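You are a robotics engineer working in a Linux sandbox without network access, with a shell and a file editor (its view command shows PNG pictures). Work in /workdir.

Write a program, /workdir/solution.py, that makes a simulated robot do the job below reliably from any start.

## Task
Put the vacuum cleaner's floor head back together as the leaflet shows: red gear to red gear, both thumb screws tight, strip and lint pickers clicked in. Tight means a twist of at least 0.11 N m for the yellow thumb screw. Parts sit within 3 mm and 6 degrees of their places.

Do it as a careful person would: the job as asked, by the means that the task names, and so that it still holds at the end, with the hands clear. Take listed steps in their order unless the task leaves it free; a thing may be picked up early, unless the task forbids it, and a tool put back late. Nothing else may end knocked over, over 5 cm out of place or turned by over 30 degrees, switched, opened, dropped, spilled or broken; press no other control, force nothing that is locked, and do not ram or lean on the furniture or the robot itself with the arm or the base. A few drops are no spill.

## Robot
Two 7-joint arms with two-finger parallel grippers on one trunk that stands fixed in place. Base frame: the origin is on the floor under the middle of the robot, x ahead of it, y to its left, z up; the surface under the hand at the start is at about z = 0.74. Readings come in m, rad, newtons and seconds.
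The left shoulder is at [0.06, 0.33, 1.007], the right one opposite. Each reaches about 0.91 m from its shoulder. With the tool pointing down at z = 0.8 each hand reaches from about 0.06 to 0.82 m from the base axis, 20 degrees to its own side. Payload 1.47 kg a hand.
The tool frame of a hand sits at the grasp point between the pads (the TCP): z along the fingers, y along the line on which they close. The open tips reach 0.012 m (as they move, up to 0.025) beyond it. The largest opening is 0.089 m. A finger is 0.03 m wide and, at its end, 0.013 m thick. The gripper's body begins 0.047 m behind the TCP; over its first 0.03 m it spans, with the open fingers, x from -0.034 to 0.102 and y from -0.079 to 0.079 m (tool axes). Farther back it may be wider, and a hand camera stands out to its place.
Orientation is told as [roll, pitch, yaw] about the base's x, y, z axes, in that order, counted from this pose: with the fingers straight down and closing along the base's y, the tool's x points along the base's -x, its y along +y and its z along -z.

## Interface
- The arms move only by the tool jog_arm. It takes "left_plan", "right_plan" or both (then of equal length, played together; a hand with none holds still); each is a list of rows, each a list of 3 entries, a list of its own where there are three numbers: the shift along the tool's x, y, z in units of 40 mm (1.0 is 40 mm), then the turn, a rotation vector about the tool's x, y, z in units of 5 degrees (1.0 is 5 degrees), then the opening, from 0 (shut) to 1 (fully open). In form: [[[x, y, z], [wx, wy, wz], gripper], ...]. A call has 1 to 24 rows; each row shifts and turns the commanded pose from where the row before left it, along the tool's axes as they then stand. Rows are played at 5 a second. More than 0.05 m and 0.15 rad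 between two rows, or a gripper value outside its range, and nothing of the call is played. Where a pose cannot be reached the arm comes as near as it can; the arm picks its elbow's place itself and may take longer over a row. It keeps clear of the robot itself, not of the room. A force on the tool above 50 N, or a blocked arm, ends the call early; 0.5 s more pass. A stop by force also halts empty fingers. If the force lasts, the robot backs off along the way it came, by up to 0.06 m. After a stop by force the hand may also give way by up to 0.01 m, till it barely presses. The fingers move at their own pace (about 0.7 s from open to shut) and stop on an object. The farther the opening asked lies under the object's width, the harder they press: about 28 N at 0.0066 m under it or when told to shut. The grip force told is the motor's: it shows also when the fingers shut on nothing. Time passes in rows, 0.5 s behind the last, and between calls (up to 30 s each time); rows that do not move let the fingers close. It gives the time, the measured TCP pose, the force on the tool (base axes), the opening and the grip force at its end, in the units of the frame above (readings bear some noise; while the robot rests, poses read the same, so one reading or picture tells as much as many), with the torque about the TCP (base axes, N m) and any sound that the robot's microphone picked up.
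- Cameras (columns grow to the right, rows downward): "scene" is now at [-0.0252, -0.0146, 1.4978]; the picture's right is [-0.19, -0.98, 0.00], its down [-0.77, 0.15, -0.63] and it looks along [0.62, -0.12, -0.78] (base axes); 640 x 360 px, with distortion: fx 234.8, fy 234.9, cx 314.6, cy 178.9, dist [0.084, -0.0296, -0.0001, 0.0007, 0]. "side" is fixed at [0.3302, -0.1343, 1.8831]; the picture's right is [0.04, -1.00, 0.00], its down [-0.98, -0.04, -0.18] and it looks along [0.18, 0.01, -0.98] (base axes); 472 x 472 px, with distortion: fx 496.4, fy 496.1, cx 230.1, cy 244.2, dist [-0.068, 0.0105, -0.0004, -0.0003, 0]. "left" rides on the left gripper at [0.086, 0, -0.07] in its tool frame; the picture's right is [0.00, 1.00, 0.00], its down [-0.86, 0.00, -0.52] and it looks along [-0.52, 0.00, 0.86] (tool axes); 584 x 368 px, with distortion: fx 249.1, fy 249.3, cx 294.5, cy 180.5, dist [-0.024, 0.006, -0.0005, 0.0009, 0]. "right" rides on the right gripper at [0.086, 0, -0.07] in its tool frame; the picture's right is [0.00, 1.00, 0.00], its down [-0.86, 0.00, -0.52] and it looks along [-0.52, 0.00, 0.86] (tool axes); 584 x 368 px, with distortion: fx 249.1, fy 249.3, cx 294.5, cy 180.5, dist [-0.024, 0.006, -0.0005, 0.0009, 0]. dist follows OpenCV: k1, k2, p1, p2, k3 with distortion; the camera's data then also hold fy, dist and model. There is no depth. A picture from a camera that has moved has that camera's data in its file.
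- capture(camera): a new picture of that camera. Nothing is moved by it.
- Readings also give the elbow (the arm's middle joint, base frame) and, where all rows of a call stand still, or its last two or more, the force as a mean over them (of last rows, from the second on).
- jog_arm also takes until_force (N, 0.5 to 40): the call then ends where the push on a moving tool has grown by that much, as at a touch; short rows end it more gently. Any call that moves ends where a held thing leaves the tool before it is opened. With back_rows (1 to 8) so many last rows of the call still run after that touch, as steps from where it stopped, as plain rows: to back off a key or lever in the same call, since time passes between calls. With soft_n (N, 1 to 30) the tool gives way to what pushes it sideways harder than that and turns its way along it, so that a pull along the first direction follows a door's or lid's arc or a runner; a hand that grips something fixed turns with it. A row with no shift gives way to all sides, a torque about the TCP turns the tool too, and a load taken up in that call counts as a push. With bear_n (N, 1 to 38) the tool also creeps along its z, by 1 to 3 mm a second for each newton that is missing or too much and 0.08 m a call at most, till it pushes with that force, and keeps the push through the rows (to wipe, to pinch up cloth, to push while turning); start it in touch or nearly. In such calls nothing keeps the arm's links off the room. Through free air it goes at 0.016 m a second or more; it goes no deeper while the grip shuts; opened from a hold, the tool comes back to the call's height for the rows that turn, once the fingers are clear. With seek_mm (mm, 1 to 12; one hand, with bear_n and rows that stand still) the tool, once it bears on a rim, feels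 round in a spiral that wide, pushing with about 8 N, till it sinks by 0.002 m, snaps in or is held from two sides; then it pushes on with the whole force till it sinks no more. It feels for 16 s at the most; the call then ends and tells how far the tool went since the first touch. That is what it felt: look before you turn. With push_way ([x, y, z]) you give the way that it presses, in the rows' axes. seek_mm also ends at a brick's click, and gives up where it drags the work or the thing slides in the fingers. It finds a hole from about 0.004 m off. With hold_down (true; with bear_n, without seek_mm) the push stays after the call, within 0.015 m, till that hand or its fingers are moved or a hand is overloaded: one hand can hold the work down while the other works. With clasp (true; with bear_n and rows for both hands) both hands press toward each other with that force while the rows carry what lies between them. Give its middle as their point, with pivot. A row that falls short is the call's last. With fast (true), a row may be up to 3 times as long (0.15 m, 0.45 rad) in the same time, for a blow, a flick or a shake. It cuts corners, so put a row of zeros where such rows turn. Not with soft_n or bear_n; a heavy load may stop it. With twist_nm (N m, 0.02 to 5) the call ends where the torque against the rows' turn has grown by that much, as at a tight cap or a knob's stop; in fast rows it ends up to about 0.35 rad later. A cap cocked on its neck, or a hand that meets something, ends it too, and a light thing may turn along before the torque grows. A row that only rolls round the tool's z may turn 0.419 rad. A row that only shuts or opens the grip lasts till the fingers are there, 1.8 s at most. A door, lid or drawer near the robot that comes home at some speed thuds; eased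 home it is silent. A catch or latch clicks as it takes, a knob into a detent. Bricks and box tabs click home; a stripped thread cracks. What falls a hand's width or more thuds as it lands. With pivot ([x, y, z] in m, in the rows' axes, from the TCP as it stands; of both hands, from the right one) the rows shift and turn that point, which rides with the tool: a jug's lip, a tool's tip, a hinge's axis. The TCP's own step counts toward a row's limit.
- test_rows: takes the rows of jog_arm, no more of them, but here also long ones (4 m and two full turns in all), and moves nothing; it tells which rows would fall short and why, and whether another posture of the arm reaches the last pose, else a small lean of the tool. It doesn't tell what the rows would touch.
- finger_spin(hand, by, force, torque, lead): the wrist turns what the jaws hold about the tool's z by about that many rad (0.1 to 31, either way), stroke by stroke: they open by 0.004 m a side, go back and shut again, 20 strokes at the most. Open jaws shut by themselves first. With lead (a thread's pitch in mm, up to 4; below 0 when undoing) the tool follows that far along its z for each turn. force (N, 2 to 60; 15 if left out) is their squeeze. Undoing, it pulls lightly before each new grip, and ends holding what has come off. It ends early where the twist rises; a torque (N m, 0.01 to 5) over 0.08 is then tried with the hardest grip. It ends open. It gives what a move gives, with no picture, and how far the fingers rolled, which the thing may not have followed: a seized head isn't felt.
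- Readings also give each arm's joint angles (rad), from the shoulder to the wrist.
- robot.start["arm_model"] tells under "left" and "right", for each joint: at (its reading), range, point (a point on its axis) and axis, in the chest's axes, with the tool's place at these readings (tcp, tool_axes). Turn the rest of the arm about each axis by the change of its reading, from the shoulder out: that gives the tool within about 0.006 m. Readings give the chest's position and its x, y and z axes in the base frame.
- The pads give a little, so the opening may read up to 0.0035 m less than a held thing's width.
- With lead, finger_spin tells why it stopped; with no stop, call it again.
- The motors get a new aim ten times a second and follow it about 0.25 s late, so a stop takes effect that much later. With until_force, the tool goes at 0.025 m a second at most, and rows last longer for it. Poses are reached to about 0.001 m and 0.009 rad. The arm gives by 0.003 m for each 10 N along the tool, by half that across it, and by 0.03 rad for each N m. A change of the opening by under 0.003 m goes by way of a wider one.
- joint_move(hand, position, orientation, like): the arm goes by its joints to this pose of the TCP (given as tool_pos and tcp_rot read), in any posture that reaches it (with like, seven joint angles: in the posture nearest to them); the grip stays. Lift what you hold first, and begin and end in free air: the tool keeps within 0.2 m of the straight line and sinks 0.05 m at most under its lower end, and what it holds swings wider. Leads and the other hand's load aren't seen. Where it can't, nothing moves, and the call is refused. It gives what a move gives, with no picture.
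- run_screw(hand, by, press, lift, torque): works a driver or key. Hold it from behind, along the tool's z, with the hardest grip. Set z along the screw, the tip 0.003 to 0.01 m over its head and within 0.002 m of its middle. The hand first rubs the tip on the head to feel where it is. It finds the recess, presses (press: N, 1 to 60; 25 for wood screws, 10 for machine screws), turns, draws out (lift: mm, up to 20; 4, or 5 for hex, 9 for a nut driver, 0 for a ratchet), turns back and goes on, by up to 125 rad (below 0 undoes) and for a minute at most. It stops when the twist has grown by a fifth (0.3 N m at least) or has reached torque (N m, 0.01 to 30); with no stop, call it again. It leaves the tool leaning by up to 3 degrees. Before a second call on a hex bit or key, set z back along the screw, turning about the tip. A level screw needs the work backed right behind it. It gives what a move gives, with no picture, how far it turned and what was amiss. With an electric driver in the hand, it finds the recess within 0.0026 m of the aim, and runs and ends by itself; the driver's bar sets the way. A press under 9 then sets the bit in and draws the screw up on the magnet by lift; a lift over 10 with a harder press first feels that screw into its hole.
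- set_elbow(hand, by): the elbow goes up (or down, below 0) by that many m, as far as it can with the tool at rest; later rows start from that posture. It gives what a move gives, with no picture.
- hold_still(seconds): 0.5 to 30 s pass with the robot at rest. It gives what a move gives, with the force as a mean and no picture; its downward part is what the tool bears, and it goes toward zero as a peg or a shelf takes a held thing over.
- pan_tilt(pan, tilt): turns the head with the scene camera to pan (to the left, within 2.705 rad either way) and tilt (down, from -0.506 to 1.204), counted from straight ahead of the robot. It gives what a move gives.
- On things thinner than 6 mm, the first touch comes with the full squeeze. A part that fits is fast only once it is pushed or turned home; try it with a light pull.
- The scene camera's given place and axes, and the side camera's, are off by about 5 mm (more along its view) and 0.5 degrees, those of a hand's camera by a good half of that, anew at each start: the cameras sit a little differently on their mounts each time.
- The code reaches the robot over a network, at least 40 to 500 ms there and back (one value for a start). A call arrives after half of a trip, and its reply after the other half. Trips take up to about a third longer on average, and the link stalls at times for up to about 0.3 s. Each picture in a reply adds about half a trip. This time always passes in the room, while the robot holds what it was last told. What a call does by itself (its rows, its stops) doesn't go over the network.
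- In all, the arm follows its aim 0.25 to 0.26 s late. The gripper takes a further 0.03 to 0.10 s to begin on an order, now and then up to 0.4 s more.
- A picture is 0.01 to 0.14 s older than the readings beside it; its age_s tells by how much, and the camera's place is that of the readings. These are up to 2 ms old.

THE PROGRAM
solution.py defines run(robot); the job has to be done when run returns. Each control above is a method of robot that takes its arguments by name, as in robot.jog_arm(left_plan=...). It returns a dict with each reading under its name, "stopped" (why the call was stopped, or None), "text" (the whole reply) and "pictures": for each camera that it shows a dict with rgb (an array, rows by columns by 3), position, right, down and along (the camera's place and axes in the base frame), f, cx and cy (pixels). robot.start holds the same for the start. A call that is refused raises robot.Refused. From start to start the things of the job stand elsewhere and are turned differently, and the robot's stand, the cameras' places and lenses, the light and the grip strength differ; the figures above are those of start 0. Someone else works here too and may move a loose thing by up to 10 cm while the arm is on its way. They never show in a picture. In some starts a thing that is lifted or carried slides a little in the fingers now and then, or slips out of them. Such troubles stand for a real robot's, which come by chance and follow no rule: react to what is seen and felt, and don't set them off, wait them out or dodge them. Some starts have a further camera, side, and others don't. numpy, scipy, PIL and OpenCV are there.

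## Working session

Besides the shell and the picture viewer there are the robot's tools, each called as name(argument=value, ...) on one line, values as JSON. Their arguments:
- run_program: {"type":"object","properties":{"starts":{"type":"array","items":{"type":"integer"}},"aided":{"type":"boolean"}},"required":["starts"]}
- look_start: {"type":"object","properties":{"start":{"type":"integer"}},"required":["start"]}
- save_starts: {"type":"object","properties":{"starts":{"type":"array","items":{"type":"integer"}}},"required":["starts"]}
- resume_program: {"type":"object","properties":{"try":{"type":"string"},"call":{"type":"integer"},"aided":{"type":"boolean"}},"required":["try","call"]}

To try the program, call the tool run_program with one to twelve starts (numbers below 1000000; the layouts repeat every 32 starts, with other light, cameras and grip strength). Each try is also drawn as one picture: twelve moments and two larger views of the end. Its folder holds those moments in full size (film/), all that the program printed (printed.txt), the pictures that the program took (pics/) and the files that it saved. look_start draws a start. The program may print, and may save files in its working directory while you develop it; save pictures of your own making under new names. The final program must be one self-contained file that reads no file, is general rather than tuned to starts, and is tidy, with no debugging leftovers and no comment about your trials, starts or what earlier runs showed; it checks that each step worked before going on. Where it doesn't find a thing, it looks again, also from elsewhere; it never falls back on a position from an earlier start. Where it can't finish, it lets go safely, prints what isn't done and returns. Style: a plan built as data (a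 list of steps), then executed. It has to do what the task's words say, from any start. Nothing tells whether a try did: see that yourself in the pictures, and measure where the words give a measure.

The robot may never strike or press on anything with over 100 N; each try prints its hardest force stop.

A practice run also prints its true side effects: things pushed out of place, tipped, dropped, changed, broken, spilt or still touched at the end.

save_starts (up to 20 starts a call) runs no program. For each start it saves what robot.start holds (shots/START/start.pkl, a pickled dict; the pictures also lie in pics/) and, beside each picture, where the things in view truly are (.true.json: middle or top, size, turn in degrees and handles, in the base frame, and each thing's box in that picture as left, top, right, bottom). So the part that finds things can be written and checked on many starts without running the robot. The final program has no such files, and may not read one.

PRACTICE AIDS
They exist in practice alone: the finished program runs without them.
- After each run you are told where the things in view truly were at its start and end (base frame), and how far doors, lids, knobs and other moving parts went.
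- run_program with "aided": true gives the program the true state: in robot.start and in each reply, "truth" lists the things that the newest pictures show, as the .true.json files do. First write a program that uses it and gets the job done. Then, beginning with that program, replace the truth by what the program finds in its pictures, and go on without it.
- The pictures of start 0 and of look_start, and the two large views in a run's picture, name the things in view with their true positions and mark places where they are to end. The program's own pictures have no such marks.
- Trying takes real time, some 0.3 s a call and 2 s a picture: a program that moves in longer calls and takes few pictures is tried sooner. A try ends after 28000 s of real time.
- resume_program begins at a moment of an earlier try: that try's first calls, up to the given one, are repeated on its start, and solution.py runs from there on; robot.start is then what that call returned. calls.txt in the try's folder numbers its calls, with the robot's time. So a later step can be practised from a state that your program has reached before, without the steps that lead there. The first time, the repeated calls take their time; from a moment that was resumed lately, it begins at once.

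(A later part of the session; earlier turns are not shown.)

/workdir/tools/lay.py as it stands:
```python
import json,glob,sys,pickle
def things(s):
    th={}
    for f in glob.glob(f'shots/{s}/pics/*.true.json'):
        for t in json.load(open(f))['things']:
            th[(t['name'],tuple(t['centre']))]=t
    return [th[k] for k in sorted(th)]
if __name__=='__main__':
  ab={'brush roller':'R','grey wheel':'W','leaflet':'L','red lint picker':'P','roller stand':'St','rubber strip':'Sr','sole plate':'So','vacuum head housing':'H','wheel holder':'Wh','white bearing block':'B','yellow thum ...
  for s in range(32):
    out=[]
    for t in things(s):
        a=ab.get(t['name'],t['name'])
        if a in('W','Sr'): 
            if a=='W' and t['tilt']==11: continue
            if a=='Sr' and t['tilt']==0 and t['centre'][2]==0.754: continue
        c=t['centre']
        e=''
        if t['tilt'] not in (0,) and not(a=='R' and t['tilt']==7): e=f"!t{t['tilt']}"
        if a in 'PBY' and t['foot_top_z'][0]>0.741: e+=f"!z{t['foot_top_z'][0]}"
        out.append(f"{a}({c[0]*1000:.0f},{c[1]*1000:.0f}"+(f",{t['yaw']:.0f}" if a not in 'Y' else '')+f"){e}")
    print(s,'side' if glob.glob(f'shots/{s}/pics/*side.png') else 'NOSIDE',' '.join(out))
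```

```bash
cd /workdir && cat src/e_fit.py src/f_find.py src/g_plan.py
```

```text
# ------------------------------------------------------------------ fitting shapes to pictures

Fit = namedtuple('Fit', 'pose score')
FINE = (2.5, 1.8, 1.4, 1.2)
ON_TABLE = (8, 8, 0, 0, 0, 5)
LOCK_REACH = 24


def nudge(x):
    """The pose of six numbers: millimetres and degrees."""
    return shift(*x[:3]) @ turn(*x[3:6])


def solve_edges(sightings, spread, reaches, start=0.0):
    """Finds the numbers x that lay the edges of sightings(x) on the steps in the pictures.

    sightings(x) lists (view, shape, pose, other things); spread is how far each number may be
    from zero. Returns x and the share of the edges that the pictures bear out.
    """
    spread = np.array(spread, float)
    free, x, score = np.flatnonzero(spread), np.zeros(len(spread)) + start, 0.0
    for reach in reaches:
        found = []
        for view, shape, where, others in sightings(x):
            points, pixels, normals = view.edges(shape, where, others)
            offset, strength = view.nearest_steps(pixels, normals, reach)
            found.append((points, pixels + offset[:, None] * normals, normals, strength))
        strength = np.concatenate([f[3] for f in found])
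        if len(strength) < 12:
            return x, 0.0

        def misfit(numbers):
            return np.concatenate([((view.project(apply(where, points)) - steps) * normals).sum(axis=1)
                                   for (view, _, where, _), (points, steps, normals, _)
                                   in zip(sightings(numbers), found)])

        base = misfit(x)
        slopes = np.array([(misfit(x + 0.01 * np.eye(len(x))[k]) - base) / 0.01 for k in free]).T
        trust, hold = np.clip((strength - 0.015) / 0.08, 0, 1), 1.0 / spread[free] ** 2
        change = np.zeros(len(free))
        for _ in range(8):
            weight = trust / (1 + ((base + slopes @ change) / max(0.3, reach / 5)) ** 2)
            change = np.linalg.solve(slopes.T @ (slopes * weight[:, None]) + np.diag(hold),
                                     -slopes.T @ (weight * base) - hold * x[free])
        x[free] += change
        score = float(np.mean(np.clip((strength - 0.02) / 0.1, 0, 1) * np.exp(-((base + slopes @ change) / 0.9) ** 2)))
    sightings(x)
    return x, score


def lock_on(views, shape, placed, spread, others):
    """Searches a grid within the spread for the x at which placed(x) suits the pictures best."""
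    free = np.argsort(spread)[-3:]
    free = free[np.array(spread)[free] > 0]
    slopes, support = [], []
    for view in views:
        points, pixels, normals = view.edges(shape, placed(np.zeros(6)), others)
        points, pixels, normals = (a[::len(points) * len(views) // 450 + 1] for a in (points, pixels, normals))
        slopes.append(np.array([((view.project(apply(placed(0.01 * np.eye(6)[k]), points)) - pixels)
                                 * normals).sum(axis=1) / 0.01 for k in free]).T)
        strength = np.clip((view.steps(pixels, normals, LOCK_REACH)[1] - 0.02) / 0.1, 0, 1)
        support.append(grey_dilation(strength, structure=[[-0.6, -0.25, -0.05, 0, -0.05, -0.25, -0.6]]))
    slopes, support = np.vstack(slopes), np.pad(np.vstack(support), ((0, 0), (1, 1)))
    x, reach = np.zeros(6), np.array(spread, float)[free]
    if len(slopes) >= 12:
        counts = np.clip(reach * np.percentile(np.abs(slopes), 90, axis=0) / 1.2, 1, 11).astype(int)
        grid = np.array(list(itertools.product(*(np.linspace(-1, 1, 2 * n + 1) for n in counts))))
        offsets = (grid * reach @ slopes.T).astype(np.float32)
        columns = np.clip(2 * offsets + support.shape[1] / 2, 0, support.shape[1] - 1).astype(np.int16)
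        merit = support[np.arange(len(slopes)), columns].mean(axis=1) - 0.01 * (grid ** 2).sum(axis=1)
        x[free] = grid[merit.argmax()] * reach
    return x


def fit(views, shape, guess, spread=ON_TABLE, others=(), frame=None):
    """Refines a thing's pose; the spread counts in the frame (level, at the thing, if not given)."""
    frame = pose(guess[:3, 3]) if frame is None else frame
    inner = inverse(frame) @ guess

    def placed(x):
        return frame @ nudge(x) @ inner

    start = lock_on(views, shape, placed, spread, others)
    x, score = solve_edges(lambda n: [(view, shape, placed(n), others) for view in views], spread, FINE, start)
    return Fit(placed(x), score)


def fit_mount(views, shape, guess, spread):
    """Learns how the views' camera sits on its mount from one thing; spread is that of its pose."""
    lens = views[0].lens
    lens.mount = np.eye(4)
    spread = np.array(tuple(spread) + (3, 3, 3, 0.5, 0.5, 0.5))
    seen = []
    for view in views:
        rough = fit([view], shape, guess, (10, 10, 0, 0, 0, 3)).pose
        single = fit([view], shape, rough, (4, 4, 5, 1, 1, 1))
        points = view.edges(shape, single.pose)[0][::10]
        if single.score > 0.5:
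            seen.append((view, points, view.project(apply(single.pose, points))))

    def sightings(x):
        lens.mount = nudge(x[6:])
        return [(view, shape, guess @ nudge(x[:6]), ()) for view in views]

    def misfit(shares):
        where = sightings(shares * spread)[0][2]
        return np.concatenate([(view.project(apply(where, points)) - pixels).ravel()
                               for view, points, pixels in seen] + [shares])

    start = least_squares(misfit, np.zeros(12), loss='soft_l1').x * spread
    x, score = solve_edges(sightings, spread, FINE, start)
    return Fit(guess @ nudge(x[:6]), score)


# ------------------------------------------------------------------ finding things

WORK_AREA = (np.array([0.55, -0.1, 0.0]), np.array([0.45, 0.75]))   # middle and half sizes
SURE = 0.42


def is_small(kind):
    return (kind.shape.high - kind.shape.low).max() < 60 * MM


def resting(kind, rest):
    """The pose of a thing that rests at the origin with this turn."""
    return pose(-UP * apply(rest, kind.shape.points)[:, 2].min().round(3)) @ rest


def paint_share(views, kind, where, others=()):
    """How far the views show the kind's colours where they should be, from 0 to 1."""
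    shares = []
    for colour, points in kind.paint:
        points = apply(where, points)
        seen = np.concatenate([view.read(view.share(colour), view.project(points[view.clear(points, others)]))
                               for view in views])
        shares.append(np.clip(seen.mean() / 0.6, 0, 1) if len(seen) else 0.5)
    return float(np.mean(shares))


def best_views(views, kind, where, others=(), count=3):
    """Those of the views that show a thing largest."""
    points = apply(where, kind.shape.points[::len(kind.shape.points) // 60 + 1])
    worth = np.array([view.clear(points, others).mean() / np.linalg.norm(view.camera[:3, 3] - where[:3, 3])
                      for view in views])
    return [views[i] for i in np.argsort(-worth)[:count] if worth[i] > max(0.3 * worth.max(), 0.3)]


def recognise(views, kind, guess, spread=ON_TABLE, others=(), frame=None):
    """Fits a kind's shape near the guess; the score counts both its edges and its colours."""
    views = best_views(views, kind, guess, others)
    if not views:
        return Fit(guess, 0.0)
    where, score = fit(views, kind.shape, guess, spread, others, frame)
    return Fit(where, score * paint_share(views, kind, where, others))


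def shares_at(views, colour, points, others=()):
    """The colour's share at points near one level, and how well each of the points was seen."""
    total, weight = np.zeros(points.shape[:-1]), np.zeros(points.shape[:-1])
    for view in views:
        pixels = view.project(points)
        seen = view.within(pixels) & (view.read(view.open_to(points[..., 2].min(), others), pixels / 4) > 0.5)
        worth = seen / ((points - view.camera[:3, 3]) ** 2).sum(axis=-1)
        total += worth * view.read(view.share(colour), pixels)
        weight += worth
    return total / np.maximum(weight, 1e-9), weight > 0


def level_grid(area, height, cell):
    (x, y, _), (across_x, across_y) = area
    grid = np.mgrid[x - across_x:x + across_x:cell, y - across_y:y + across_y:cell, height:height + 1]
    return np.moveaxis(grid[..., 0], 0, -1)


def patches(views, kind, rest, level, area, others, count):
    """Places where a patch of the kind's colour and outline shows; each with its likely poses."""
    shape, rest, small = kind.shape, resting(kind, rest), is_small(kind)
    cell, yaw_step = (2.5 * MM, 20) if small else (5 * MM, 5)
    colour, points = kind.paint[0]
    above = apply(rest, points)[:, 2].mean()
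    grid = level_grid(area, level + above, cell)
    share, seen = shares_at(views, colour, grid, others)
    share = np.where(seen, share - 0.4, 0).astype(np.float32)

    half = int(np.linalg.norm(shape.points, axis=1).max() / cell) + 7
    size, back = 2 * half + 1, inverse(rest)
    cells = np.mgrid[-half:half + 1, -half:half + 1, -1:0].reshape(3, -1).T * cell
    outline = shape.hides(apply(back, cells), apply(back, 100 * UP), 0.5 * MM).reshape(size, size).astype(np.float32)
    surround = cv2.dilate(outline, np.ones((11, 11))) - cv2.dilate(outline, np.ones((5, 5) if small else (3, 3)))
    pattern = outline / outline.sum() - surround / surround.sum()
    repeats = sum(abs((rest @ alike @ back)[2, 2] - 1) < 1e-6 for alike in kind.alike)
    yaws = np.arange(0, 360 / repeats, yaw_step)
    turned = (cv2.warpAffine(pattern, cv2.getRotationMatrix2D((half, half), yaw, 1), (size, size)) for yaw in yaws)
    merits = np.array([cv2.filter2D(share, -1, one, borderType=cv2.BORDER_CONSTANT) for one in turned])

    best = merits.max(axis=0)
    least = max(0.2, 0.4 * best.max())
    for _ in range(count):
        i, j = np.unravel_index(best.argmax(), best.shape)
        if best[i, j] < least:
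            return
        near = np.s_[max(i - 4, 0):i + 5, max(j - 4, 0):j + 5]
        by_yaw = merits[(slice(None),) + near].reshape(len(yaws), -1)
        tops = by_yaw.max(axis=1)
        peaks = (tops > 0.7 * best[i, j]) & (small | (tops == grey_dilation(tops, 7, mode='wrap')))
        places = grid[near].reshape(-1, 3)[by_yaw.argmax(axis=1)] - UP * above
        yield [pose(places[k]) @ turn(z=yaws[k]) @ rest for k in np.flatnonzero(peaks)]
        best[np.linalg.norm(grid - grid[i, j], axis=-1) < (20 * MM if small else 90 * MM)] = 0


def overlaps(shape, where, others, margin):
    """Whether the shape reaches into one of the others, each grown by the margin (m)."""
    points = apply(where, shape.points)
    for other, place in others:
        local = apply(inverse(place), points)
        near = ((local >= other.low - margin) & (local <= other.high + margin)).all(axis=1)
        if near.any() and other.holds(local[near], margin).any():
            return True
    return False


def wood_around(views, kind, where, table, others):
    """How far the table's wood shows round a thing, from 0 to 1."""
    angles = np.radians(np.arange(0, 360, 15))
    ways = np.c_[np.cos(angles), np.sin(angles), 0 * angles]
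    points = apply(where, kind.shape.points)
    ring_points = points[(points @ ways.T).argmax(axis=0)] + 12 * MM * ways
    ring_points[:, 2] = table
    hiding = [(kind.shape, where), *others]
    seen = np.concatenate([view.read(view.share('wood'), view.project(ring_points[view.clear(ring_points, hiding)]))
                           for view in views])
    return float(np.clip((seen.sum() + 3) / (len(seen) + 3) / 0.7, 0, 1))


def search(views, kind, table, area, others, count=1):
    """Fits of up to so many things of a kind that lie on the table or on a base, the best first."""
    found = []
    for rest, level in itertools.product(kind.rests, (table, table + 4.7 * MM) if is_small(kind) else [table]):
        for guesses in patches(views, kind, rest, level, area, others, 2 * count + 1):
            if level > table and not overlaps(kind.shape, raised(guesses[0], -3), others, 1 * MM):
                continue
            spread = (11, 11, 0, 0, 0, 10) if is_small(kind) else (12, 12, 0, 0, 0, 3)
            rough = max((recognise(views, kind, guess, spread, others) for guess in guesses), key=lambda f: f.score)
            where, score = recognise(views, kind, rough.pose, (3, 3, 0, 0, 0, 4), others)
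            found.append(Fit(where, score * wood_around(views, kind, where, table, others)))
    kept = []
    for candidate in sorted(found, key=lambda f: -f.score):
        if len(kept) < count and not overlaps(kind.shape, candidate.pose, others, -1.5 * MM) and not any(
                gap(candidate.pose, other.pose)[0] < 20 for other in kept):
            kept.append(candidate)
    return kept


def search_leaflet(views, table, others):
    """The Fit of the leaflet, which stands behind the work and faces the robot; its print tells."""
    grid = np.mgrid[0.5:1.05:0.006, -0.6:0.4:0.008, table:table + 1].reshape(3, -1).T
    guesses = []
    for yaw in range(-126, -53, 3):
        turned, merit = turn(z=yaw) @ LEAFLET.rests[0], np.ones(len(grid))
        for colour, points in LEAFLET.paint:
            likely = merit >= 0.2 * merit.max()
            share, seen = shares_at(views, colour, grid[likely, None] + apply(turned, points))
            merit[~likely] = 0
            merit[likely] *= np.maximum((share - 0.7 * seen).mean(axis=1), 0)
        guesses.append((merit.max(), pose(grid[merit.argmax()]) @ turned))
    guesses.sort(key=lambda guess: -guess[0])
    return max((recognise(views, LEAFLET, guess, (8, 8, 0, 0, 0, 3), others) for _, guess in guesses[:8]),
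               key=lambda found: found.score)


# ------------------------------------------------------------------ choosing hand and grasp

Grasp = namedtuple('Grasp', 'tool width cost rock')       # tool: its pose in the part's frame
Hold = namedtuple('Hold', 'tool stop cost')               # likewise; stop: mm short of the part's place
Move = namedtuple('Move', 'cost arm thing grasp hold')
LEANS = (0, 10, -10, 20, -20, 30, -30, 40)
MOST_LEAN = 45.0
SPARE_OPENING = (14, 8)


def grasps(anchor, width, inset, yaws=(0, 180), leans=LEANS, slides=(0,), cost=0.0):
    """Grasps whose pads cover the anchor, inset mm from their tips, slid and leant along the pads."""
    return [Grasp(shift(*anchor) @ turn(z=yaw) @ turn(y=lean) @ shift(slide, 0, tip_reach(width) - inset) @ TOOL_DOWN,
                  width, cost + abs(lean) / 10 + abs(slide) / 8, np.eye(4))
            for yaw in yaws for lean in leans for slide in slides]


def off_centre(distance, y, z, width, inset, cost=0.0):
    """Grasps of a long part from which the camera sees its nearer end."""
    return [grasp for side, yaw in ((-1, 0), (1, 180))
            for grasp in grasps((side * distance, y, z), width, inset, [yaw], LEANS[:5], cost=cost)]


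def rocked(some, degrees, cost):
    """The grasps made by a hand that leans across the pads, which rock the part to themselves."""
    return [grasp._replace(cost=grasp.cost + cost, rock=turn(x=side * degrees)) for grasp in some for side in SIDES]


SLIDES = (0, 3, -3, 7, -7)
GRASPS = {
    BLOCK.name: (grasps((0, 0, 25), 23.7, 4.3, slides=SLIDES) + grasps((0, 0, 26.5), 23.7, 3, slides=SLIDES, cost=1)
                 + grasps((0, 0, 24), 13.8, 5, (90, 270), slides=SLIDES, cost=2)),
    ROLLER.name: off_centre(42, 0, 0, 29.5, 5) + off_centre(15, 0, 0, 29.5, 5, 2) + off_centre(42, 0, 0, 29.5, 2.5, 2),
    WHEEL.name: grasps((0, 0, 9), 14, 3, (90,), [0]) + grasps((0, 0, 11), 14, 2.5, (90,), [0], cost=2),
    PLATE.name: off_centre(45, CHANNEL, 14.5, 11.5, 3.3) + off_centre(20, CHANNEL, 14.5, 11.5, 3.3, 2),
    SCREW.name: grasps((0, 0, 19.5), 22.4, 3.5, [0], slides=(0, 5, -5)),
    STRIP.name: (off_centre(25, 0, 14.5, 4, 3.7) + off_centre(0, 0, 14.5, 4, 3.7, 2)
                 + rocked(off_centre(25, 0, 14.5, 4, 3.7), 9, 3)),
    PICKER.name: (grasps((0, 0, 8), 11.8, 3.3, slides=(0, 7, -7)) + grasps((0, 0, 9), 11.8, 1, slides=SLIDES, cost=1.5)
                  + grasps((0, 0, 8), 33.6, 3.3, (90, 270), slides=SLIDES, cost=2))}


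def lean_of(tool):
    return np.degrees(np.arccos(np.clip(-tool[2, 2], -1, 1)))


def touches(shape, where, others, margin):
    """Whether a shape comes within the margin (mm) of one of the others."""
    return overlaps(shape, where, others, margin * MM) or any(
        overlaps(other, place, [(shape, where)], margin * MM) for other, place in others)


def hand_fits(tool, opening, table, others, margin):
    hand = hand_shape(round(opening))
    return apply(tool, hand.points)[:, 2].min() > table + 1.5 * MM and not touches(hand, tool, others, margin)


def reachable(arm, kind, where, tool):
    """The like tool poses in a part's frame that the arm reaches, with their costs, cheapest first."""
    found = []
    for alike in kind.alike:
        goal = where @ alike @ tool
        lean = lean_of(goal)
        if lean <= MOST_LEAN and np.linalg.norm((goal[:3, 3] - arm.shoulder)[:2]) > 0.2:
            spare = -max(arm.overreach(goal), arm.overreach(raised(goal, 25))) / MM
            if spare > 3 and not any(agree(goal, bad, 15, 8) for bad in arm.shunned):
                found.append((lean / 10 + max(25 - spare, 0) / 8 + arm.wrist_spins(goal)[0][0] / 400, alike @ tool))
    return sorted(found, key=lambda pair: pair[0])[:18]


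def hold_to_take(thing, width, choices, table, others):
    """The best Hold among the choices that takes the thing, or None; its stop is the opening to come with."""
    best = None
    for cost, tool in choices:
        goal = thing.pose @ tool
        for extra, spare, margin in ((0, SPARE_OPENING[0], 4), (0.3, SPARE_OPENING[0], 1.2), (1, SPARE_OPENING[1], 1.2)):
            if ((best is None or cost + extra < best.cost) and hand_fits(goal, width + spare, table, others, margin)
                    and not touches(hand_shape(round(width + spare)), goal, [thing.body], 0)):
                best = Hold(tool, width + spare, cost + extra)
    return best


def hold_to_place(place, width, choices, let_go, table, others):
    """The best Hold among the choices that brings a part to within let_go mm of a place, or None."""
    best = None
    for cost, tool in choices:
        for stop in np.linspace(0, let_go, 3 if let_go else 1):
            if (best is None or cost + stop / 8 < best.cost) and hand_fits(
                    raised(place @ tool, stop), width + 2, table, others, 1.0):
                best = Hold(tool, stop, cost + stop / 8)
    return best


def best_move(arms, thing, place, let_go, table, others):
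    """The cheapest Move that brings the thing to the place in one go, or None."""
    best = None
    for grasp, arm in itertools.product(sorted(GRASPS[thing.kind.name], key=lambda g: g.cost), arms):
        if best and best.cost < grasp.cost:
            break
        starts = reachable(arm, thing.kind, thing.pose, grasp.rock @ grasp.tool)
        ends = starts and reachable(arm, thing.kind, place, grasp.tool)
        if not ends or (best and best.cost < grasp.cost + starts[0][0] + ends[0][0]):
            continue
        put = hold_to_place(place, grasp.width, ends, let_go, table, others)
        take = put and hold_to_take(thing, grasp.width, starts, table, others)
        if take and (best is None or grasp.cost + take.cost + put.cost < best.cost):
            best = Move(grasp.cost + take.cost + put.cost, arm, thing, grasp, take)
    return best
```

```bash
cd /workdir && cat src/h_bench.py
```

```text
# ------------------------------------------------------------------ the bench and what lies on it

TABLE = 0.74
CARRY = 85 * MM   # hands and loads cross this high over the table
PARKING = {'left': tool_pose((0.28, 0.52, 1.0), 70), 'right': tool_pose((0.32, -0.50, 1.0), -70)}
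OVERVIEWS = {     # x and y looked at, distance, slant
    'right': [(0.56, -0.50, 0.38, 12), (0.84, -0.17, 0.47, 45), (0.50, -0.12, 0.38, 12)],
    'left': [(0.52, 0.28, 0.30, 15), (0.72, 0.10, 0.30, 25), (0.40, 0.06, 0.30, 10)]}
MOUNT_VIEWS = [(40, 45), (130, 10), (260, 25), (80, 30), (310, 40), (180, 5)]   # yaw from the arm's line, slant
HUNTING_GROUND = [np.array([x, y, TABLE]) for x in (0.34, 0.54, 0.74) for y in (-0.64, -0.40, -0.16, 0.08, 0.32)]


class Thing:
    """A thing on the bench; a part that is built in has a seat, its pose in the housing's frame."""

    def __init__(self, kind, where, seat=None):
        self.kind, self.pose, self.seat = kind, where, seat

    @property
    def body(self):
        return self.kind.shape, self.pose


class Load:
    """A part in a hand; held is its pose in the tool frame, seen the same as the camera renders it."""

    def __init__(self, kind, width, held, origin):
        self.kind, self.width, self.origin = kind, width, origin
        self.held, self.seen = held, held

    def _fit(self, view):
        found = fit([view], self.kind.shape, view.tool @ self.seen, (5, 0.4, 5, 0.4, 9, 0.4),
                    frame=view.tool @ shift(z=20))
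        return Fit(inverse(view.tool) @ found.pose, found.score)

    def memorise(self, view):
        """Learns how the part looks where it was gripped."""
        self.seen = inverse(view.tool) @ fit([view], self.kind.shape, view.tool @ self.held, (2, 0.4, 2, 0.4, 2, 0.4),
                                             frame=view.tool @ shift(z=20)).pose
        note('memorise', delta(self.seen, self.held))  #dev

    def follow(self, view):
        """Takes in how far the part has slid in the fingers."""
        now, score = self._fit(view)
        points, pixels, normals = view.edges(self.kind.shape, view.tool @ self.seen)
        slid = np.sqrt(np.mean(((view.project(apply(view.tool @ now, points)) - pixels) * normals).sum(axis=1) ** 2))
        note('follow', delta(now, self.seen), 'score %.2f px %.2f' % (score, slid))  #dev
        if score > SURE and slid > 0.8:
            self.held, self.seen = now @ inverse(self.seen) @ self.held, now


class Bench:
    """Knows where things are, looks for them, and moves the hands among them."""

    def __init__(self, robot):
        self.arms = [Arm(robot, 'right'), Arm(robot, 'left')]
        self.table = TABLE
        self.things, self.overview, self.last_seen = [], [], {}

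    def all(self, kind):
        return [thing for thing in self.things if thing.kind is kind]

    def bodies(self, *left_out):
        return [thing.body for thing in self.things if thing not in left_out]

    @property
    def housing(self):
        return self.all(HOUSING)[0]

    @property
    def assembly(self):
        return [thing for thing in self.things if thing.kind is HOUSING or thing.seat is not None]

    def forget(self, thing):
        self.things.remove(thing)
        self.last_seen[thing.kind.name] = thing.pose[:3, 3]

    # -- moving

    def _route(self, arm, goal, opening, beyond):
        """Aims that lead over the things and past the leaflet to the goal, from where beyond is in reach."""
        carried = [(hand_shape(round(max(arm.opening, opening))), np.eye(4))]
        carried += [(arm.load.kind.shape, arm.load.held)] if arm.load else []
        hang = max(T[2, 3] - apply(T @ held, shape.points)[:, 2].min() for T in (arm.aim, goal) for shape, held in carried)
        leaflets = [leaflet.body for leaflet in self.all(LEAFLET)]
        backs = [np.inf] + [where[0, 3] - room for _, where in leaflets for room in (0.13, 0.24)]
        for margin, back in itertools.product((12, 2), backs):
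            for rise, across, descent in arm.routes(goal, self.table + CARRY + hang, back):
                if not any(touches(shape, T @ held, leaflets, margin) for T in across for shape, held in carried) \
                        and arm.can_follow(rise + across + descent + arm.line(goal, beyond)):
                    return rise + across, descent
        arm.shunned.append(beyond)
        raise Trouble(f'the {arm.side} hand finds no way')

    def go(self, arm, goal, opening=None, beyond=None):
        """Brings a hand to the goal, while the other one waits aside."""
        for other in self.arms:
            if other is not arm:
                self.park(other)
        self._travel(arm, goal, opening, beyond)

    def park(self, arm):
        if not agree(arm.aim, PARKING[arm.side], 30, 10):
            self._travel(arm, PARKING[arm.side])

    def _travel(self, arm, goal, opening=None, beyond=None):
        goal = arm.drawn_in(goal)
        over, descent = self._route(arm, goal, opening or 0, goal if beyond is None else beyond)
        stopped = arm.play(over if opening else over + descent)
        if opening and not stopped:
            arm.asked = opening
            stopped = arm.play(descent + [goal])
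        if stopped or not agree(arm.pose, goal, 10, 4):
            raise Trouble(f'the {arm.side} hand was held up on its way: {stopped}')

    def glance(self, arm, target, distance, facing, slant):
        """A view of the target; facing is the camera's yaw from the line that leads there from the shoulder."""
        bearing = np.degrees(np.arctan2(*(target - arm.shoulder)[1::-1]))
        yaw = bearing + facing * (1 if arm.side == 'left' else -1)
        self.go(arm, viewpoint(target, distance, yaw, slant), None if arm.load else FULL_OPENING)
        return arm.look()

    # -- looking

    def look_over(self, arm):
        views = []
        for x, y, distance, slant in OVERVIEWS[arm.side]:
            self.go(arm, viewpoint(np.array([x, y, self.table]), distance, 0, slant), FULL_OPENING)
            views.append(arm.look())
        arm.lens.learn_wood(views, self.table)
        self.overview += views

    def calibrate(self, arm):
        """Learns how a hand's camera is mounted, and where the housing is, from three sides."""
        views = []
        for facing, slant in MOUNT_VIEWS:
            try:
                views.append(self.glance(arm, self.housing.pose[:3, 3] + 25 * MM * UP, 0.2, facing, slant))
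            except Trouble:
                continue
            if len(views) >= 3:
                where, score = fit_mount(views[-3:], HOUSING.shape, self.housing.pose, (10, 10, 1, 0, 0, 3))
                note('mount', arm.side, show(arm.lens.mount), 'H', show(where), '%.2f' % score)  #dev
                if score > 0.55:
                    self.housing.pose = where
                    return
        arm.lens.mount = np.eye(4)
        self.forget(self.housing)
        raise Trouble('the housing does not show as expected')

    def spot(self, kind, views, area):
        """Adds those things of a kind that the views show and that are still missing."""
        base, nests = NESTS.get(kind.name, (None, []))
        found = sorted((recognise(views, kind, thing.pose @ nest, (5, 5, 0, 0, 0, 2), self.bodies())
                        for thing in self.all(base) for nest in nests), key=lambda f: -f.score)
        self._admit(kind, found)
        missing = kind.count - len(self.all(kind))
        if missing and kind is LEAFLET:
            self._admit(kind, [search_leaflet(views, self.table, self.bodies())])
        elif missing:
            self._admit(kind, search(views, kind, self.table, area, self.bodies(), missing))
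        return len(self.all(kind)) == kind.count

    def _admit(self, kind, found):
        for where, score in found:
            note('spot', kind.name, show(where), '%.2f' % score)  #dev
            known = self.all(kind)
            if (score > (0.33 if kind is LEAFLET else SURE) and len(known) < kind.count
                    and all(gap(where, thing.pose)[0] > 10 for thing in known)):
                self.things.append(Thing(kind, where))

    def hunt(self, kind):
        """Looks from ever more places, and from two sides, till all things of a kind are known."""
        near = self.last_seen.get(kind.name, WORK_AREA[0]) * (1, 1, 0) + self.table * UP
        targets = [near] + sorted(HUNTING_GROUND, key=lambda target: np.linalg.norm(target - near))
        distance = 0.23 if is_small(kind) else 0.38
        for (facing, slant), target in itertools.product(((35, 22), (115, 15)), targets):
            if len(self.all(kind)) == kind.count:
                return
            arm = min(self.arms, key=lambda a: np.linalg.norm((target - a.shoulder)[:2]))
            try:
                view = self.glance(arm, target, distance, facing, 45 if kind is LEAFLET else slant)
            except Trouble:
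                continue
            for base in self.all(NESTS.get(kind.name, [None])[0]):
                if best_views([view], base.kind, base.pose) and not self.confirm(base, view):
                    self.spot(base.kind, [view], (base.pose[:3, 3], (0.15, 0.15)))
            self.spot(kind, [view], (target, (0.8 * distance, 0.8 * distance)))
        if len(self.all(kind)) < kind.count:
            raise Trouble(f'no {kind.name} is to be found')

    def confirm(self, thing, view):
        """Refines a loose thing's pose, or forgets the thing if the view doesn't show it there."""
        spread = (9, 9, 0, 0, 0, 10 if is_small(thing.kind) else 3)
        where, score = recognise([view], thing.kind, thing.pose, spread, self.bodies(thing))
        note('confirm', thing.kind.name, delta(where, thing.pose, 1), '%.2f' % score)  #dev
        if score > SURE:
            thing.pose = where
        else:
            self.forget(thing)
        return score > SURE

    def follow_housing(self, arm, view, spread):
        """Refines the pose of the housing and of all in it. Returns whether it was where expected."""
        top = next((thing for thing in self.assembly if thing.kind is PLATE), self.housing)
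        carried = [(arm.load.kind.shape, view.tool @ arm.load.held)] if arm.load else []
        hiding = [thing.body for thing in self.assembly if thing is not top] + carried
        found = recognise([view], top.kind, top.pose, (spread, spread, 0, 0, 0, spread / 3), hiding)
        note('housing', delta(found.pose, top.pose, 1), '%.2f' % found.score)  #dev
        in_place = found.score > SURE
        for facing in () if in_place else (40, 130):
            view = self.glance(arm, top.pose[:3, 3], 0.36, facing, 25)
            found = (search([view], top.kind, top.pose[2, 3], (top.pose[:3, 3], (0.15, 0.15)), []) + [found])[0]
            note('housing sought', delta(found.pose, top.pose, 1), '%.2f' % found.score)  #dev
            if found.score > SURE:
                break
        if found.score <= SURE:
            raise Trouble('the housing is not to be seen')
        change = found.pose @ inverse(top.pose)
        for thing in self.assembly:
            thing.pose = change @ thing.pose
        return in_place

    def free_spots(self, near):
        """Level poses on bare wood round the housing, the nearest to a point first."""
        middle = self.housing.pose[:3, 3] + (0.07, 0, 0)
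        grid = level_grid((middle, (0.12, 0.48)), self.table, 0.03).reshape(-1, 3)
        share, seen = shares_at(self.overview, 'wood', grid[:, None] + patch((-40, 0, 40), (-40, 0, 40), [0]))
        grid = grid[(share * seen).mean(axis=1) > 0.5]
        return [pose(point) for point in grid[np.argsort(np.linalg.norm(grid - near, axis=1))]]
```

```bash
cd /workdir && cat src/i_work.py src/z_run.py; cat tools/base.py tools/v.py
```

```text
# ------------------------------------------------------------------ handling one part

Seating = namedtuple('Seating', 'kind seats mouth let_go click')
TOUCH, PUSH = 4.0, 10.0   # N
DIRECT = 9.0              # a move that costs more than this goes by way of a stopover, if there is one


def take(bench, move):
    """Picks a thing up as the Move tells."""
    arm, thing, grasp, hold = move.arm, move.thing, move.grasp, move.hold
    goal = thing.pose @ hold.tool
    note('TAKE', thing.kind.name, arm.side, 'cost %.1f lean %.0f' % (move.cost, lean_of(goal)), show(thing.pose))  #dev
    bench.go(arm, backed(goal, 45), hold.stop, goal)
    if not bench.confirm(thing, arm.look()):
        raise Trouble(f'the {thing.kind.name} is not where it was')
    goal = thing.pose @ hold.tool
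    if not hand_fits(goal, hold.stop, bench.table, bench.bodies(thing), 0):
        raise Trouble(f'the {thing.kind.name} needs another grasp')
    arm.settle(backed(goal, 22), 0.7)
    if arm.move(goal, 4, until_force=TOUCH + 1) and gap(arm.pose, goal)[0] > 2.5:
        arm.shunned.append(goal)
        arm.move(backed(goal, 45), 10)
        raise Trouble(f'a finger met something at the {thing.kind.name}')
    arm.settle(goal, 0.4)
    if abs(arm.grip(0) - grasp.width) > 2.5:
        st(arm, 'bad grip')  #dev
        arm.grip(hold.stop)
        arm.move(backed(goal, 45), 10)
        raise Trouble(f'the fingers did not close well on the {thing.kind.name}')
    st(arm, 'shut', goal)  #dev
    error = inverse(arm.pose) @ goal
    held = pose(error[:3, 3] * (1, 0, 1), turn_of(error) * (0, 1, 0)) @ inverse(grasp.tool)
    bench.things.remove(thing)
    arm.load = Load(thing.kind, grasp.width, held, thing.pose)
    arm.load.memorise(arm.look())
    if arm.move(raised(arm.aim, 25), 8):
        raise Trouble(f'the {thing.kind.name} did not come up')


def has_load(bench, arm):
    """Whether the hand still holds its part; a part that has fallen is noted as lying below."""
    if arm.load and arm.opening < 0.5 * arm.load.width:
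        note('DROPPED', arm.load.kind.name, show(arm.pose))  #dev
        bench.last_seen[arm.load.kind.name] = (arm.pose @ arm.load.held)[:3, 3]
        arm.load = None
    return arm.load is not None


def look_at_load(bench, arm):
    view = arm.look()
    if not has_load(bench, arm):
        raise Trouble('the part slipped out of the fingers')
    arm.load.follow(view)
    return view


def carry(bench, arm, place, let_go):
    """Carries the load to well over a place. Returns its turn there and how far short it must stop."""
    load = arm.load
    for _ in range(4):
        choices = reachable(arm, load.kind, place, inverse(load.held))
        hold = hold_to_place(place, load.width, choices, let_go, bench.table, bench.bodies())
        if hold is None:
            break
        goal, alike = place @ hold.tool, hold.tool @ load.held
        lowest = apply(place, load.kind.shape.points)[:, 2].min()
        note('carry', 'lean %.0f stop %.1f' % (lean_of(goal), hold.stop))  #dev
        try:
            bench.go(arm, raised(goal, (bench.table - lowest) / MM + 66), None, goal)
            return alike, hold.stop
        except Trouble:
            if not any(bad is goal for bad in arm.shunned):
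                raise
    raise Trouble(f'the {load.kind.name} cannot be brought to its place as it is held')


def lower(bench, arm, goal, stop):
    """Lowers the load till it touches, or is stop mm over the goal."""
    arm.settle(moved(goal, UP * (arm.aim[2, 3] - goal[2, 3])), 0.25)
    st(arm, 'hover', goal)  #dev
    arm.heard = ''
    arm.move(raised(goal, stop - 1.5), 2, until_force=TOUCH)
    st(arm, 'touch', goal)  #dev
    if not has_load(bench, arm):
        raise Trouble('the part slipped out of the fingers')


def release(bench, arm, thing):
    """Lets go of the load, which is then this thing, and draws the hand back."""
    arm.ease()
    roomy = hand_fits(arm.pose, arm.load.width + 9, bench.table, bench.bodies(), 1.0)
    arm.grip(arm.load.width + (9 if roomy else 4.5))
    arm.load = None
    bench.things.append(thing)
    arm.move(backed(arm.aim, 45), 8)


def set_down(bench, arm, place):
    """Sets the load down loose, on the table or in a nest."""
    load = arm.load
    alike, stop = carry(bench, arm, place, 0)
    look_at_load(bench, arm)
    goal = place @ alike @ inverse(load.held)
    arm.move(raised(goal, 14), 6, until_force=TOUCH)
    lower(bench, arm, goal, stop - 2)
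    release(bench, arm, Thing(load.kind, place))


def line_up(bench, arm, seat, seating):
    """Brings the load to just over the mouth of a seat. Returns the tool's goal and how far short to stop."""
    load = arm.load
    for _ in range(4):
        alike, stop = carry(bench, arm, bench.housing.pose @ seat, seating.let_go)
        planned = bench.housing.pose @ seat @ alike @ inverse(load.held)
        for spread in (9, 3):
            in_place = bench.follow_housing(arm, look_at_load(bench, arm), spread)
            goal = bench.housing.pose @ seat @ alike @ inverse(load.held)
            if not (in_place and agree(goal, planned, 10, 4)):
                break
            if spread == 3:
                return goal, stop
            if arm.play(arm.line(arm.aim, moved(goal, UP * (arm.aim[2, 3] - goal[2, 3])))):
                break
            if arm.move(raised(goal, seating.mouth + 5), 8):
                break
    raise Trouble(f'the {load.kind.name} cannot be lined up')


def insert(bench, arm, seat, seating):
    """Puts the load into a seat, feeling for the way in where it meets a rim."""
    for reach in (2.5, 3.5, 5.0):
        goal, stop = line_up(bench, arm, seat, seating)
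        lower(bench, arm, goal, stop)

        def is_in(slack):
            return 'snap' in arm.heard if seating.click else arm.pose[2, 3] - goal[2, 3] < (slack + 1.3) * MM

        for options in ({}, {'seek_mm': reach}):
            if not is_in(stop):
                arm.bear(PUSH, 1.4, **options)
                st(arm, 'bear', goal)  #dev
        if is_in(seating.let_go):
            part = Thing(seating.kind, bench.housing.pose @ seat, seat)
            release(bench, arm, part)
            return part
        arm.move(raised(arm.pose, seating.mouth + 8), 4)
    raise Trouble(f'the {seating.kind.name} does not go in')


def height_in_seat(bench, arm, part):
    """How far (mm) the view from here shows a part above its seat, or None if it isn't there."""
    view = arm.look()
    bench.follow_housing(arm, view, 6)
    where, score = recognise([view], part.kind, part.pose, (0.4, 0.4, 9, 0.5, 0.5, 0.5), bench.bodies(part))
    note('SEATED', part.kind.name, delta(where, part.pose, 1), '%.2f' % score)  #dev
    return (where[2, 3] - part.pose[2, 3]) / MM if score > 0.3 else None


def stopover(bench, part, place, let_go):
    """The best Move of a part to a free spot from where it gets to its place, with that spot; or None."""
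    kind, others, found = part.kind, bench.bodies(part), []
    base, nests = NESTS.get(kind.name, (None, []))
    spots = [thing.pose @ nest for thing in bench.all(base) for nest in nests]
    spots = [spot for spot in spots if all(gap(spot, thing.pose)[0] > 15 for thing in bench.all(kind))]
    if kind not in (WHEEL, STRIP):
        between = (part.pose[:3, 3] + place[:3, 3]) / 2
        on_table = (spot @ turn(z=yaw_of(place) + yaw) @ resting(kind, UPRIGHT)
                    for spot in bench.free_spots(between) for yaw in (0, 45, 90, 135))
        spots += itertools.islice((spot for spot in on_table if not touches(kind.shape, spot, others, 25)), 0, 60, 3)
    for spot in spots:
        first = best_move(bench.arms, part, spot, 0, bench.table, others)
        second = first and best_move(bench.arms, Thing(kind, spot), place, let_go, bench.table, others)
        if second:
            found.append((second.cost + first.cost / 2, first, spot))
        if len(found) == 4:
            break
    return min(found, key=lambda option: option[0])[1:] if found else None


def put_away(bench, arm):
    """Frees a hand after trouble: its load goes back to where it came from."""
    arm.resync()
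    if has_load(bench, arm):
        arm.shunned.clear()
        set_down(bench, arm, arm.load.origin)


# ------------------------------------------------------------------ the steps

def survey(bench):
    """Finds all things and learns how the cameras are mounted."""
    right, left = bench.arms
    bench.things, bench.overview = [], []
    bench.look_over(right)
    for kind in (HOUSING, LEAFLET):
        if not bench.spot(kind, bench.overview, WORK_AREA):
            bench.hunt(kind)
    bench.calibrate(right)
    bench.forget(bench.all(LEAFLET)[0])
    if not bench.spot(LEAFLET, bench.overview, WORK_AREA):
        bench.hunt(LEAFLET)
    bench.look_over(left)
    bench.calibrate(left)
    kinds = (PLATE, STAND, HOLDER, ROLLER, STRIP, WHEEL, SCREW, PICKER, BLOCK)
    for kind in [kind for kind in kinds if not bench.spot(kind, bench.overview, WORK_AREA)]:
        bench.hunt(kind)
    check_truth(bench)  #dev


def next_move(bench, seating):
    """The part and the seat to go on with, and the Move that joins them (None if no single one does)."""
    parts = bench.all(seating.kind)
    settled = [part for part in parts if part.seat is not None]
    moves = {}
    for part, (number, seat) in itertools.product(parts, enumerate(seating.seats)):
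        if part.seat is not seat:
            moves[part, number] = best_move(bench.arms, part, bench.housing.pose @ seat, seating.let_go,
                                            bench.table, bench.bodies(part, *settled))

    def cost(pair):
        return 0 if pair not in moves else moves[pair].cost + 4 if moves[pair] else 40

    pairs = min((list(zip(parts, order)) for order in itertools.permutations(range(len(parts)))),
                key=lambda some: sum(map(cost, some)))
    part, number = min((pair for pair in pairs if all(one.seat is not seating.seats[pair[1]] for one in settled)), key=cost)
    return part, seating.seats[number], moves[part, number]


def build_in(bench, seating):
    """Fills the seats with parts of one kind."""
    kind = seating.kind
    for _ in range(8):
        bench.hunt(kind)
        if all(part.seat is not None for part in bench.all(kind)):
            return
        part, seat, move = next_move(bench, seating)
        detour = None
        if part.seat is None and (move is None or move.cost > DIRECT):
            detour = stopover(bench, part, bench.housing.pose @ seat, seating.let_go)
        if detour:
            take(bench, detour[0])
            set_down(bench, detour[0].arm, detour[1])
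        elif move:
            take(bench, move)
            part = insert(bench, move.arm, seat, seating)
            height_in_seat(bench, move.arm, part)
        else:
            raise Trouble(f'no hand gets at the {kind.name}')
    raise Trouble(f'the {kind.name} does not stay in its seat')


def tighten(bench, torque):
    """Turns each thumb screw home with this twist (N m)."""
    for screw in bench.all(SCREW):
        tool = shift(z=19.5 + tip_reach(22.4) - 2.0) @ TOOL_DOWN
        cost, arm, tool = min(((cost, arm, choice) for arm in bench.arms
                               for cost, choice in reachable(arm, SCREW, screw.pose, tool)), key=lambda o: o[0])
        bench.go(arm, raised(screw.pose @ tool, 35), 34, screw.pose @ tool)
        for _ in range(7):
            height = height_in_seat(bench, arm, screw)
            if height is None:
                raise Trouble('a thumb screw is not in its hole')
            goal = raised(screw.pose @ turn(z=yaw_and_lean(arm.aim)[0] - yaw_of(screw.pose)) @ shift(z=tool[2, 3] / MM) @ TOOL_DOWN,
                          max(height, -6))
            arm.settle(raised(goal, 10), 0.5)
            arm.move(goal, 4, until_force=TOUCH)
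            arm.settle(goal, 0.3)
            reply = arm.call('finger_spin', hand=arm.side, by=12.6, force=15, torque=torque, lead=1.0)
            arm.resync()
            arm.asked = 34
            st(arm, 'spun', goal)  #dev
            arm.move(raised(arm.aim, 35), 8)
            if 'twist' in (reply['stopped'] or ''):
                height_in_seat(bench, arm, screw)
                break


# ------------------------------------------------------------------ the plan

def pair(x, y, z):
    return [shift(side * x, y, z) for side in SIDES]


ON_PLATE = 27.0 + DECK
PLAN = [   # what, how, and with which figures; seats, mouths and letting go in mm, as the leaflet orders them
    ('find the parts', survey, ()),
    ('bearing blocks into their sockets', build_in, [Seating(BLOCK, pair(*SOCKET, FLOOR), 11.2, 7, False)]),
    ('roller into the blocks, red gear to red gear', build_in, [Seating(ROLLER, [shift(0, SOCKET[1], 28.5)], 10.4, 4, False)]),
    ('wheels into their forks', build_in, [Seating(WHEEL, pair(*FORKS, 30.2), 14.8, 3, False)]),
    ('sole plate onto the housing', build_in, [Seating(PLATE, [shift(z=27)], 15.0, 3, False)]),
    ('thumb screws into their holes', build_in, [Seating(SCREW, pair(*BOSS, ON_PLATE - 9), 9.0, 4, False)]),
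    ('thumb screws tight', tighten, [0.17]),
    ('strip clicked into its channel', build_in, [Seating(STRIP, [shift(0, CHANNEL, ON_PLATE)], 7.7, 0, True)]),
    ('lint pickers clicked into their pockets', build_in, [Seating(PICKER, pair(*POCKET, ON_PLATE), 3.0, 0, True)])]


def attempt(action, *arguments):
    """Whether the action went through without trouble."""
    try:
        action(*arguments)
        return True
    except Trouble as trouble:
        print(f'  {trouble}')
        return False


def carry_out(bench, action, figures):
    for _ in range(6):
        if attempt(action, bench, *figures):
            return True
        for arm in bench.arms:
            attempt(put_away, bench, arm)
    return False


def run(robot):
    bench = Bench(robot)
    dev_start(bench)  #dev
    for number, (title, action, figures) in enumerate(PLAN):
        note('=====', title)  #dev
        if not carry_out(bench, action, figures):
            print('Not done:', '; '.join(step[0] for step in PLAN[number:]))
            break
    else:
        print('The floor head is together.')
    for arm in bench.arms:
        attempt(bench.park, arm)
    dev_end(bench)  #dev
import glob,pickle,sys,os
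sys.path.insert(0,'/workdir/tools')
for _f in sorted(glob.glob('/workdir/src/[a-y]_*.py')): exec(compile(open(_f).read(),_f,'exec'))
def load(f):
    d=pickle.load(open(f,'rb')); l=Lens(); l.mount=d['mount']; l.wood=d.get('wood',np.array([-.05,.33,.05])); v=View(d,l,d['opening']); v.told=d['told']; v.d=d; v.name=os.path.basename(f)[:-4]; return v
def show(T): return f"{np.round(T[:3,3]*1e3,2)} {np.round(np.degrees(turn_of(T)),2)}"
def draw(v,items,sc=3,crop=None):
    im=cv2.resize(v.rgb[...,::-1],None,fx=sc,fy=sc,interpolation=cv2.INTER_CUBIC)
    cols=[(0,255,0),(255,0,255),(0,255,255),(255,255,0),(0,0,255)]
    for k,(s,T) in enumerate(items):
        _,px,_=v.edges(s,T,[it for j,it in enumerate(items) if j!=k])
        for p in px: cv2.circle(im,tuple(np.round(((p+.5)*sc-.5)*4).astype(int)),4,cols[k%5],-1,cv2.LINE_AA,2)
    if crop: im=im[int(crop[1]*sc):int(crop[3]*sc),int(crop[0]*sc):int(crop[2]*sc)]
    im=im.copy(); cv2.putText(im,v.name,(4,14),0,0.5,(0,255,255),1)
    return im
def mont(ims,cols,out='/workdir/view/a.png'):
    h=max(i.shape[0] for i in ims); w=max(i.shape[1] for i in ims)
    ims=[np.pad(i,((0,h-i.shape[0]),(0,w-i.shape[1]),(0,0))) for i in ims]
    while len(ims)%cols: ims.append(ims[0]*0)
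    cv2.imwrite(out,np.vstack([np.hstack(ims[i:i+cols]) for i in range(0,len(ims),cols)]))
import lay as _lay
NAMES={'brush roller':'roller','grey wheel':'wheel','leaflet':'leaflet','red lint picker':'picker','roller stand':'stand','rubber strip':'strip','sole plate':'plate','vacuum head housing':'housing','wheel holder':'holder','white bearing block':'block','yellow thumb screw':'screw'}
def truth_poses(ths):
    out={}
    for t in ths:
        n=NAMES.get(t['name']); c=t['centre']
        if n is None: continue
        z={'roller':c[2],'wheel':c[2]}.get(n,t['foot_top_z'][0])
        T=pose((c[0],c[1],z))@turn(z=t['yaw'])
        if n=='housing': T=T@shift(y=-28.5)
        if n=='leaflet': T=T@shift(y=-96.5)
        if not any(gap(T,o)[0]<3 for o in out.get(n,[])): out.setdefault(n,[]).append(T)
    return out
def survey_views(s,run='013'):
    V=[load(f) for f in sorted(glob.glob(f'/workdir/runs/{run}_start{s}/[RL]?.pkl'))]
    for h in 'RL':
        W=[v for v in V if v.name[0]==h]; l=Lens()
        for v in W: v.lens=l
        l.learn_wood(W,.74)
    return V,truth_poses(_lay.things(s%32)+[t for v in V for t in (v.d['truth'] or [])])
def start_views(s):
    d=pickle.load(open(f'/workdir/shots/{s}/start.pkl','rb')); V=[]
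    for h in('right','left'):
        v=View(d['pictures'][h],Lens(),89); v.lens.learn_wood([v],.74); v.name=h[0].upper()+'s'; v.d={'side':h}; V.append(v)
    return V,truth_poses(_lay.things(s))
KINDS={k.name:k for k in (HOUSING,STAND,HOLDER,LEAFLET,BLOCK,ROLLER,WHEEL,PLATE,SCREW,STRIP,PICKER)}
def note(*a): pass
def _f(v): return '['+' '.join('%.1f'%x for x in v)+']'
def delta(A,B,world=0):
    if world: return _f((A[:3,3]-B[:3,3])*1e3)+_f(np.degrees(turn_of(A@inverse(B))))
    return show(shift(z=-20)@A@inverse(B)@shift(z=20))
class Run:
    def __init__(s,name):
        s.dir=glob.glob(f'/workdir/runs/{name}')[0]; s.L=pickle.load(open(s.dir+'/looks.pkl','rb'))
        s.files=[f for f in sorted(glob.glob(s.dir+'/pics/*.png'),key=lambda f:int(os.path.basename(f).split('_')[0])) if not os.path.basename(f).startswith('000')]
        s.lens={}
        for d in s.L:
            l=s.lens.setdefault(d['side'],Lens()); l.mount,l.wood=d['mount'],d['wood']
    def __getitem__(s,i):
        d=dict(s.L[i]); d['rgb']=cv2.imread(s.files[i])[...,::-1].copy()
        v=View(d,s.lens[d['side']],d['opening']); v.told=d['told']; v.d=d; v.name=f"{s.dir[-11:].replace('start','').split('/')[-1]}#{i%len(s.L)}{d['side'][0]}"
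        v.things=[Thing(KINDS[n],p,st) for n,p,st in d['things']]
        v.items=[t.body for t in v.things]+([(KINDS[d['load'][0]].shape,v.tool@d['load'][1])] if d['load'] else [])
        return v
# v.py cols scale crop|- draw(0/1) run:idx,idx ...
exec(open('/workdir/tools/base.py').read())
cols,sc,crop,dr=int(sys.argv[1]),float(sys.argv[2]),sys.argv[3],int(sys.argv[4]); ims=[]
for a in sys.argv[5:]:
    n,ix=a.split(':'); n=n.replace('_','_start'); R=Run(n)
    for i in ix.split(','):
        v=R[int(i)]; ims.append(draw(v,v.items if dr else [],sc,None if crop=='-' else list(map(int,crop.split(',')))))
mont(ims,cols)
```

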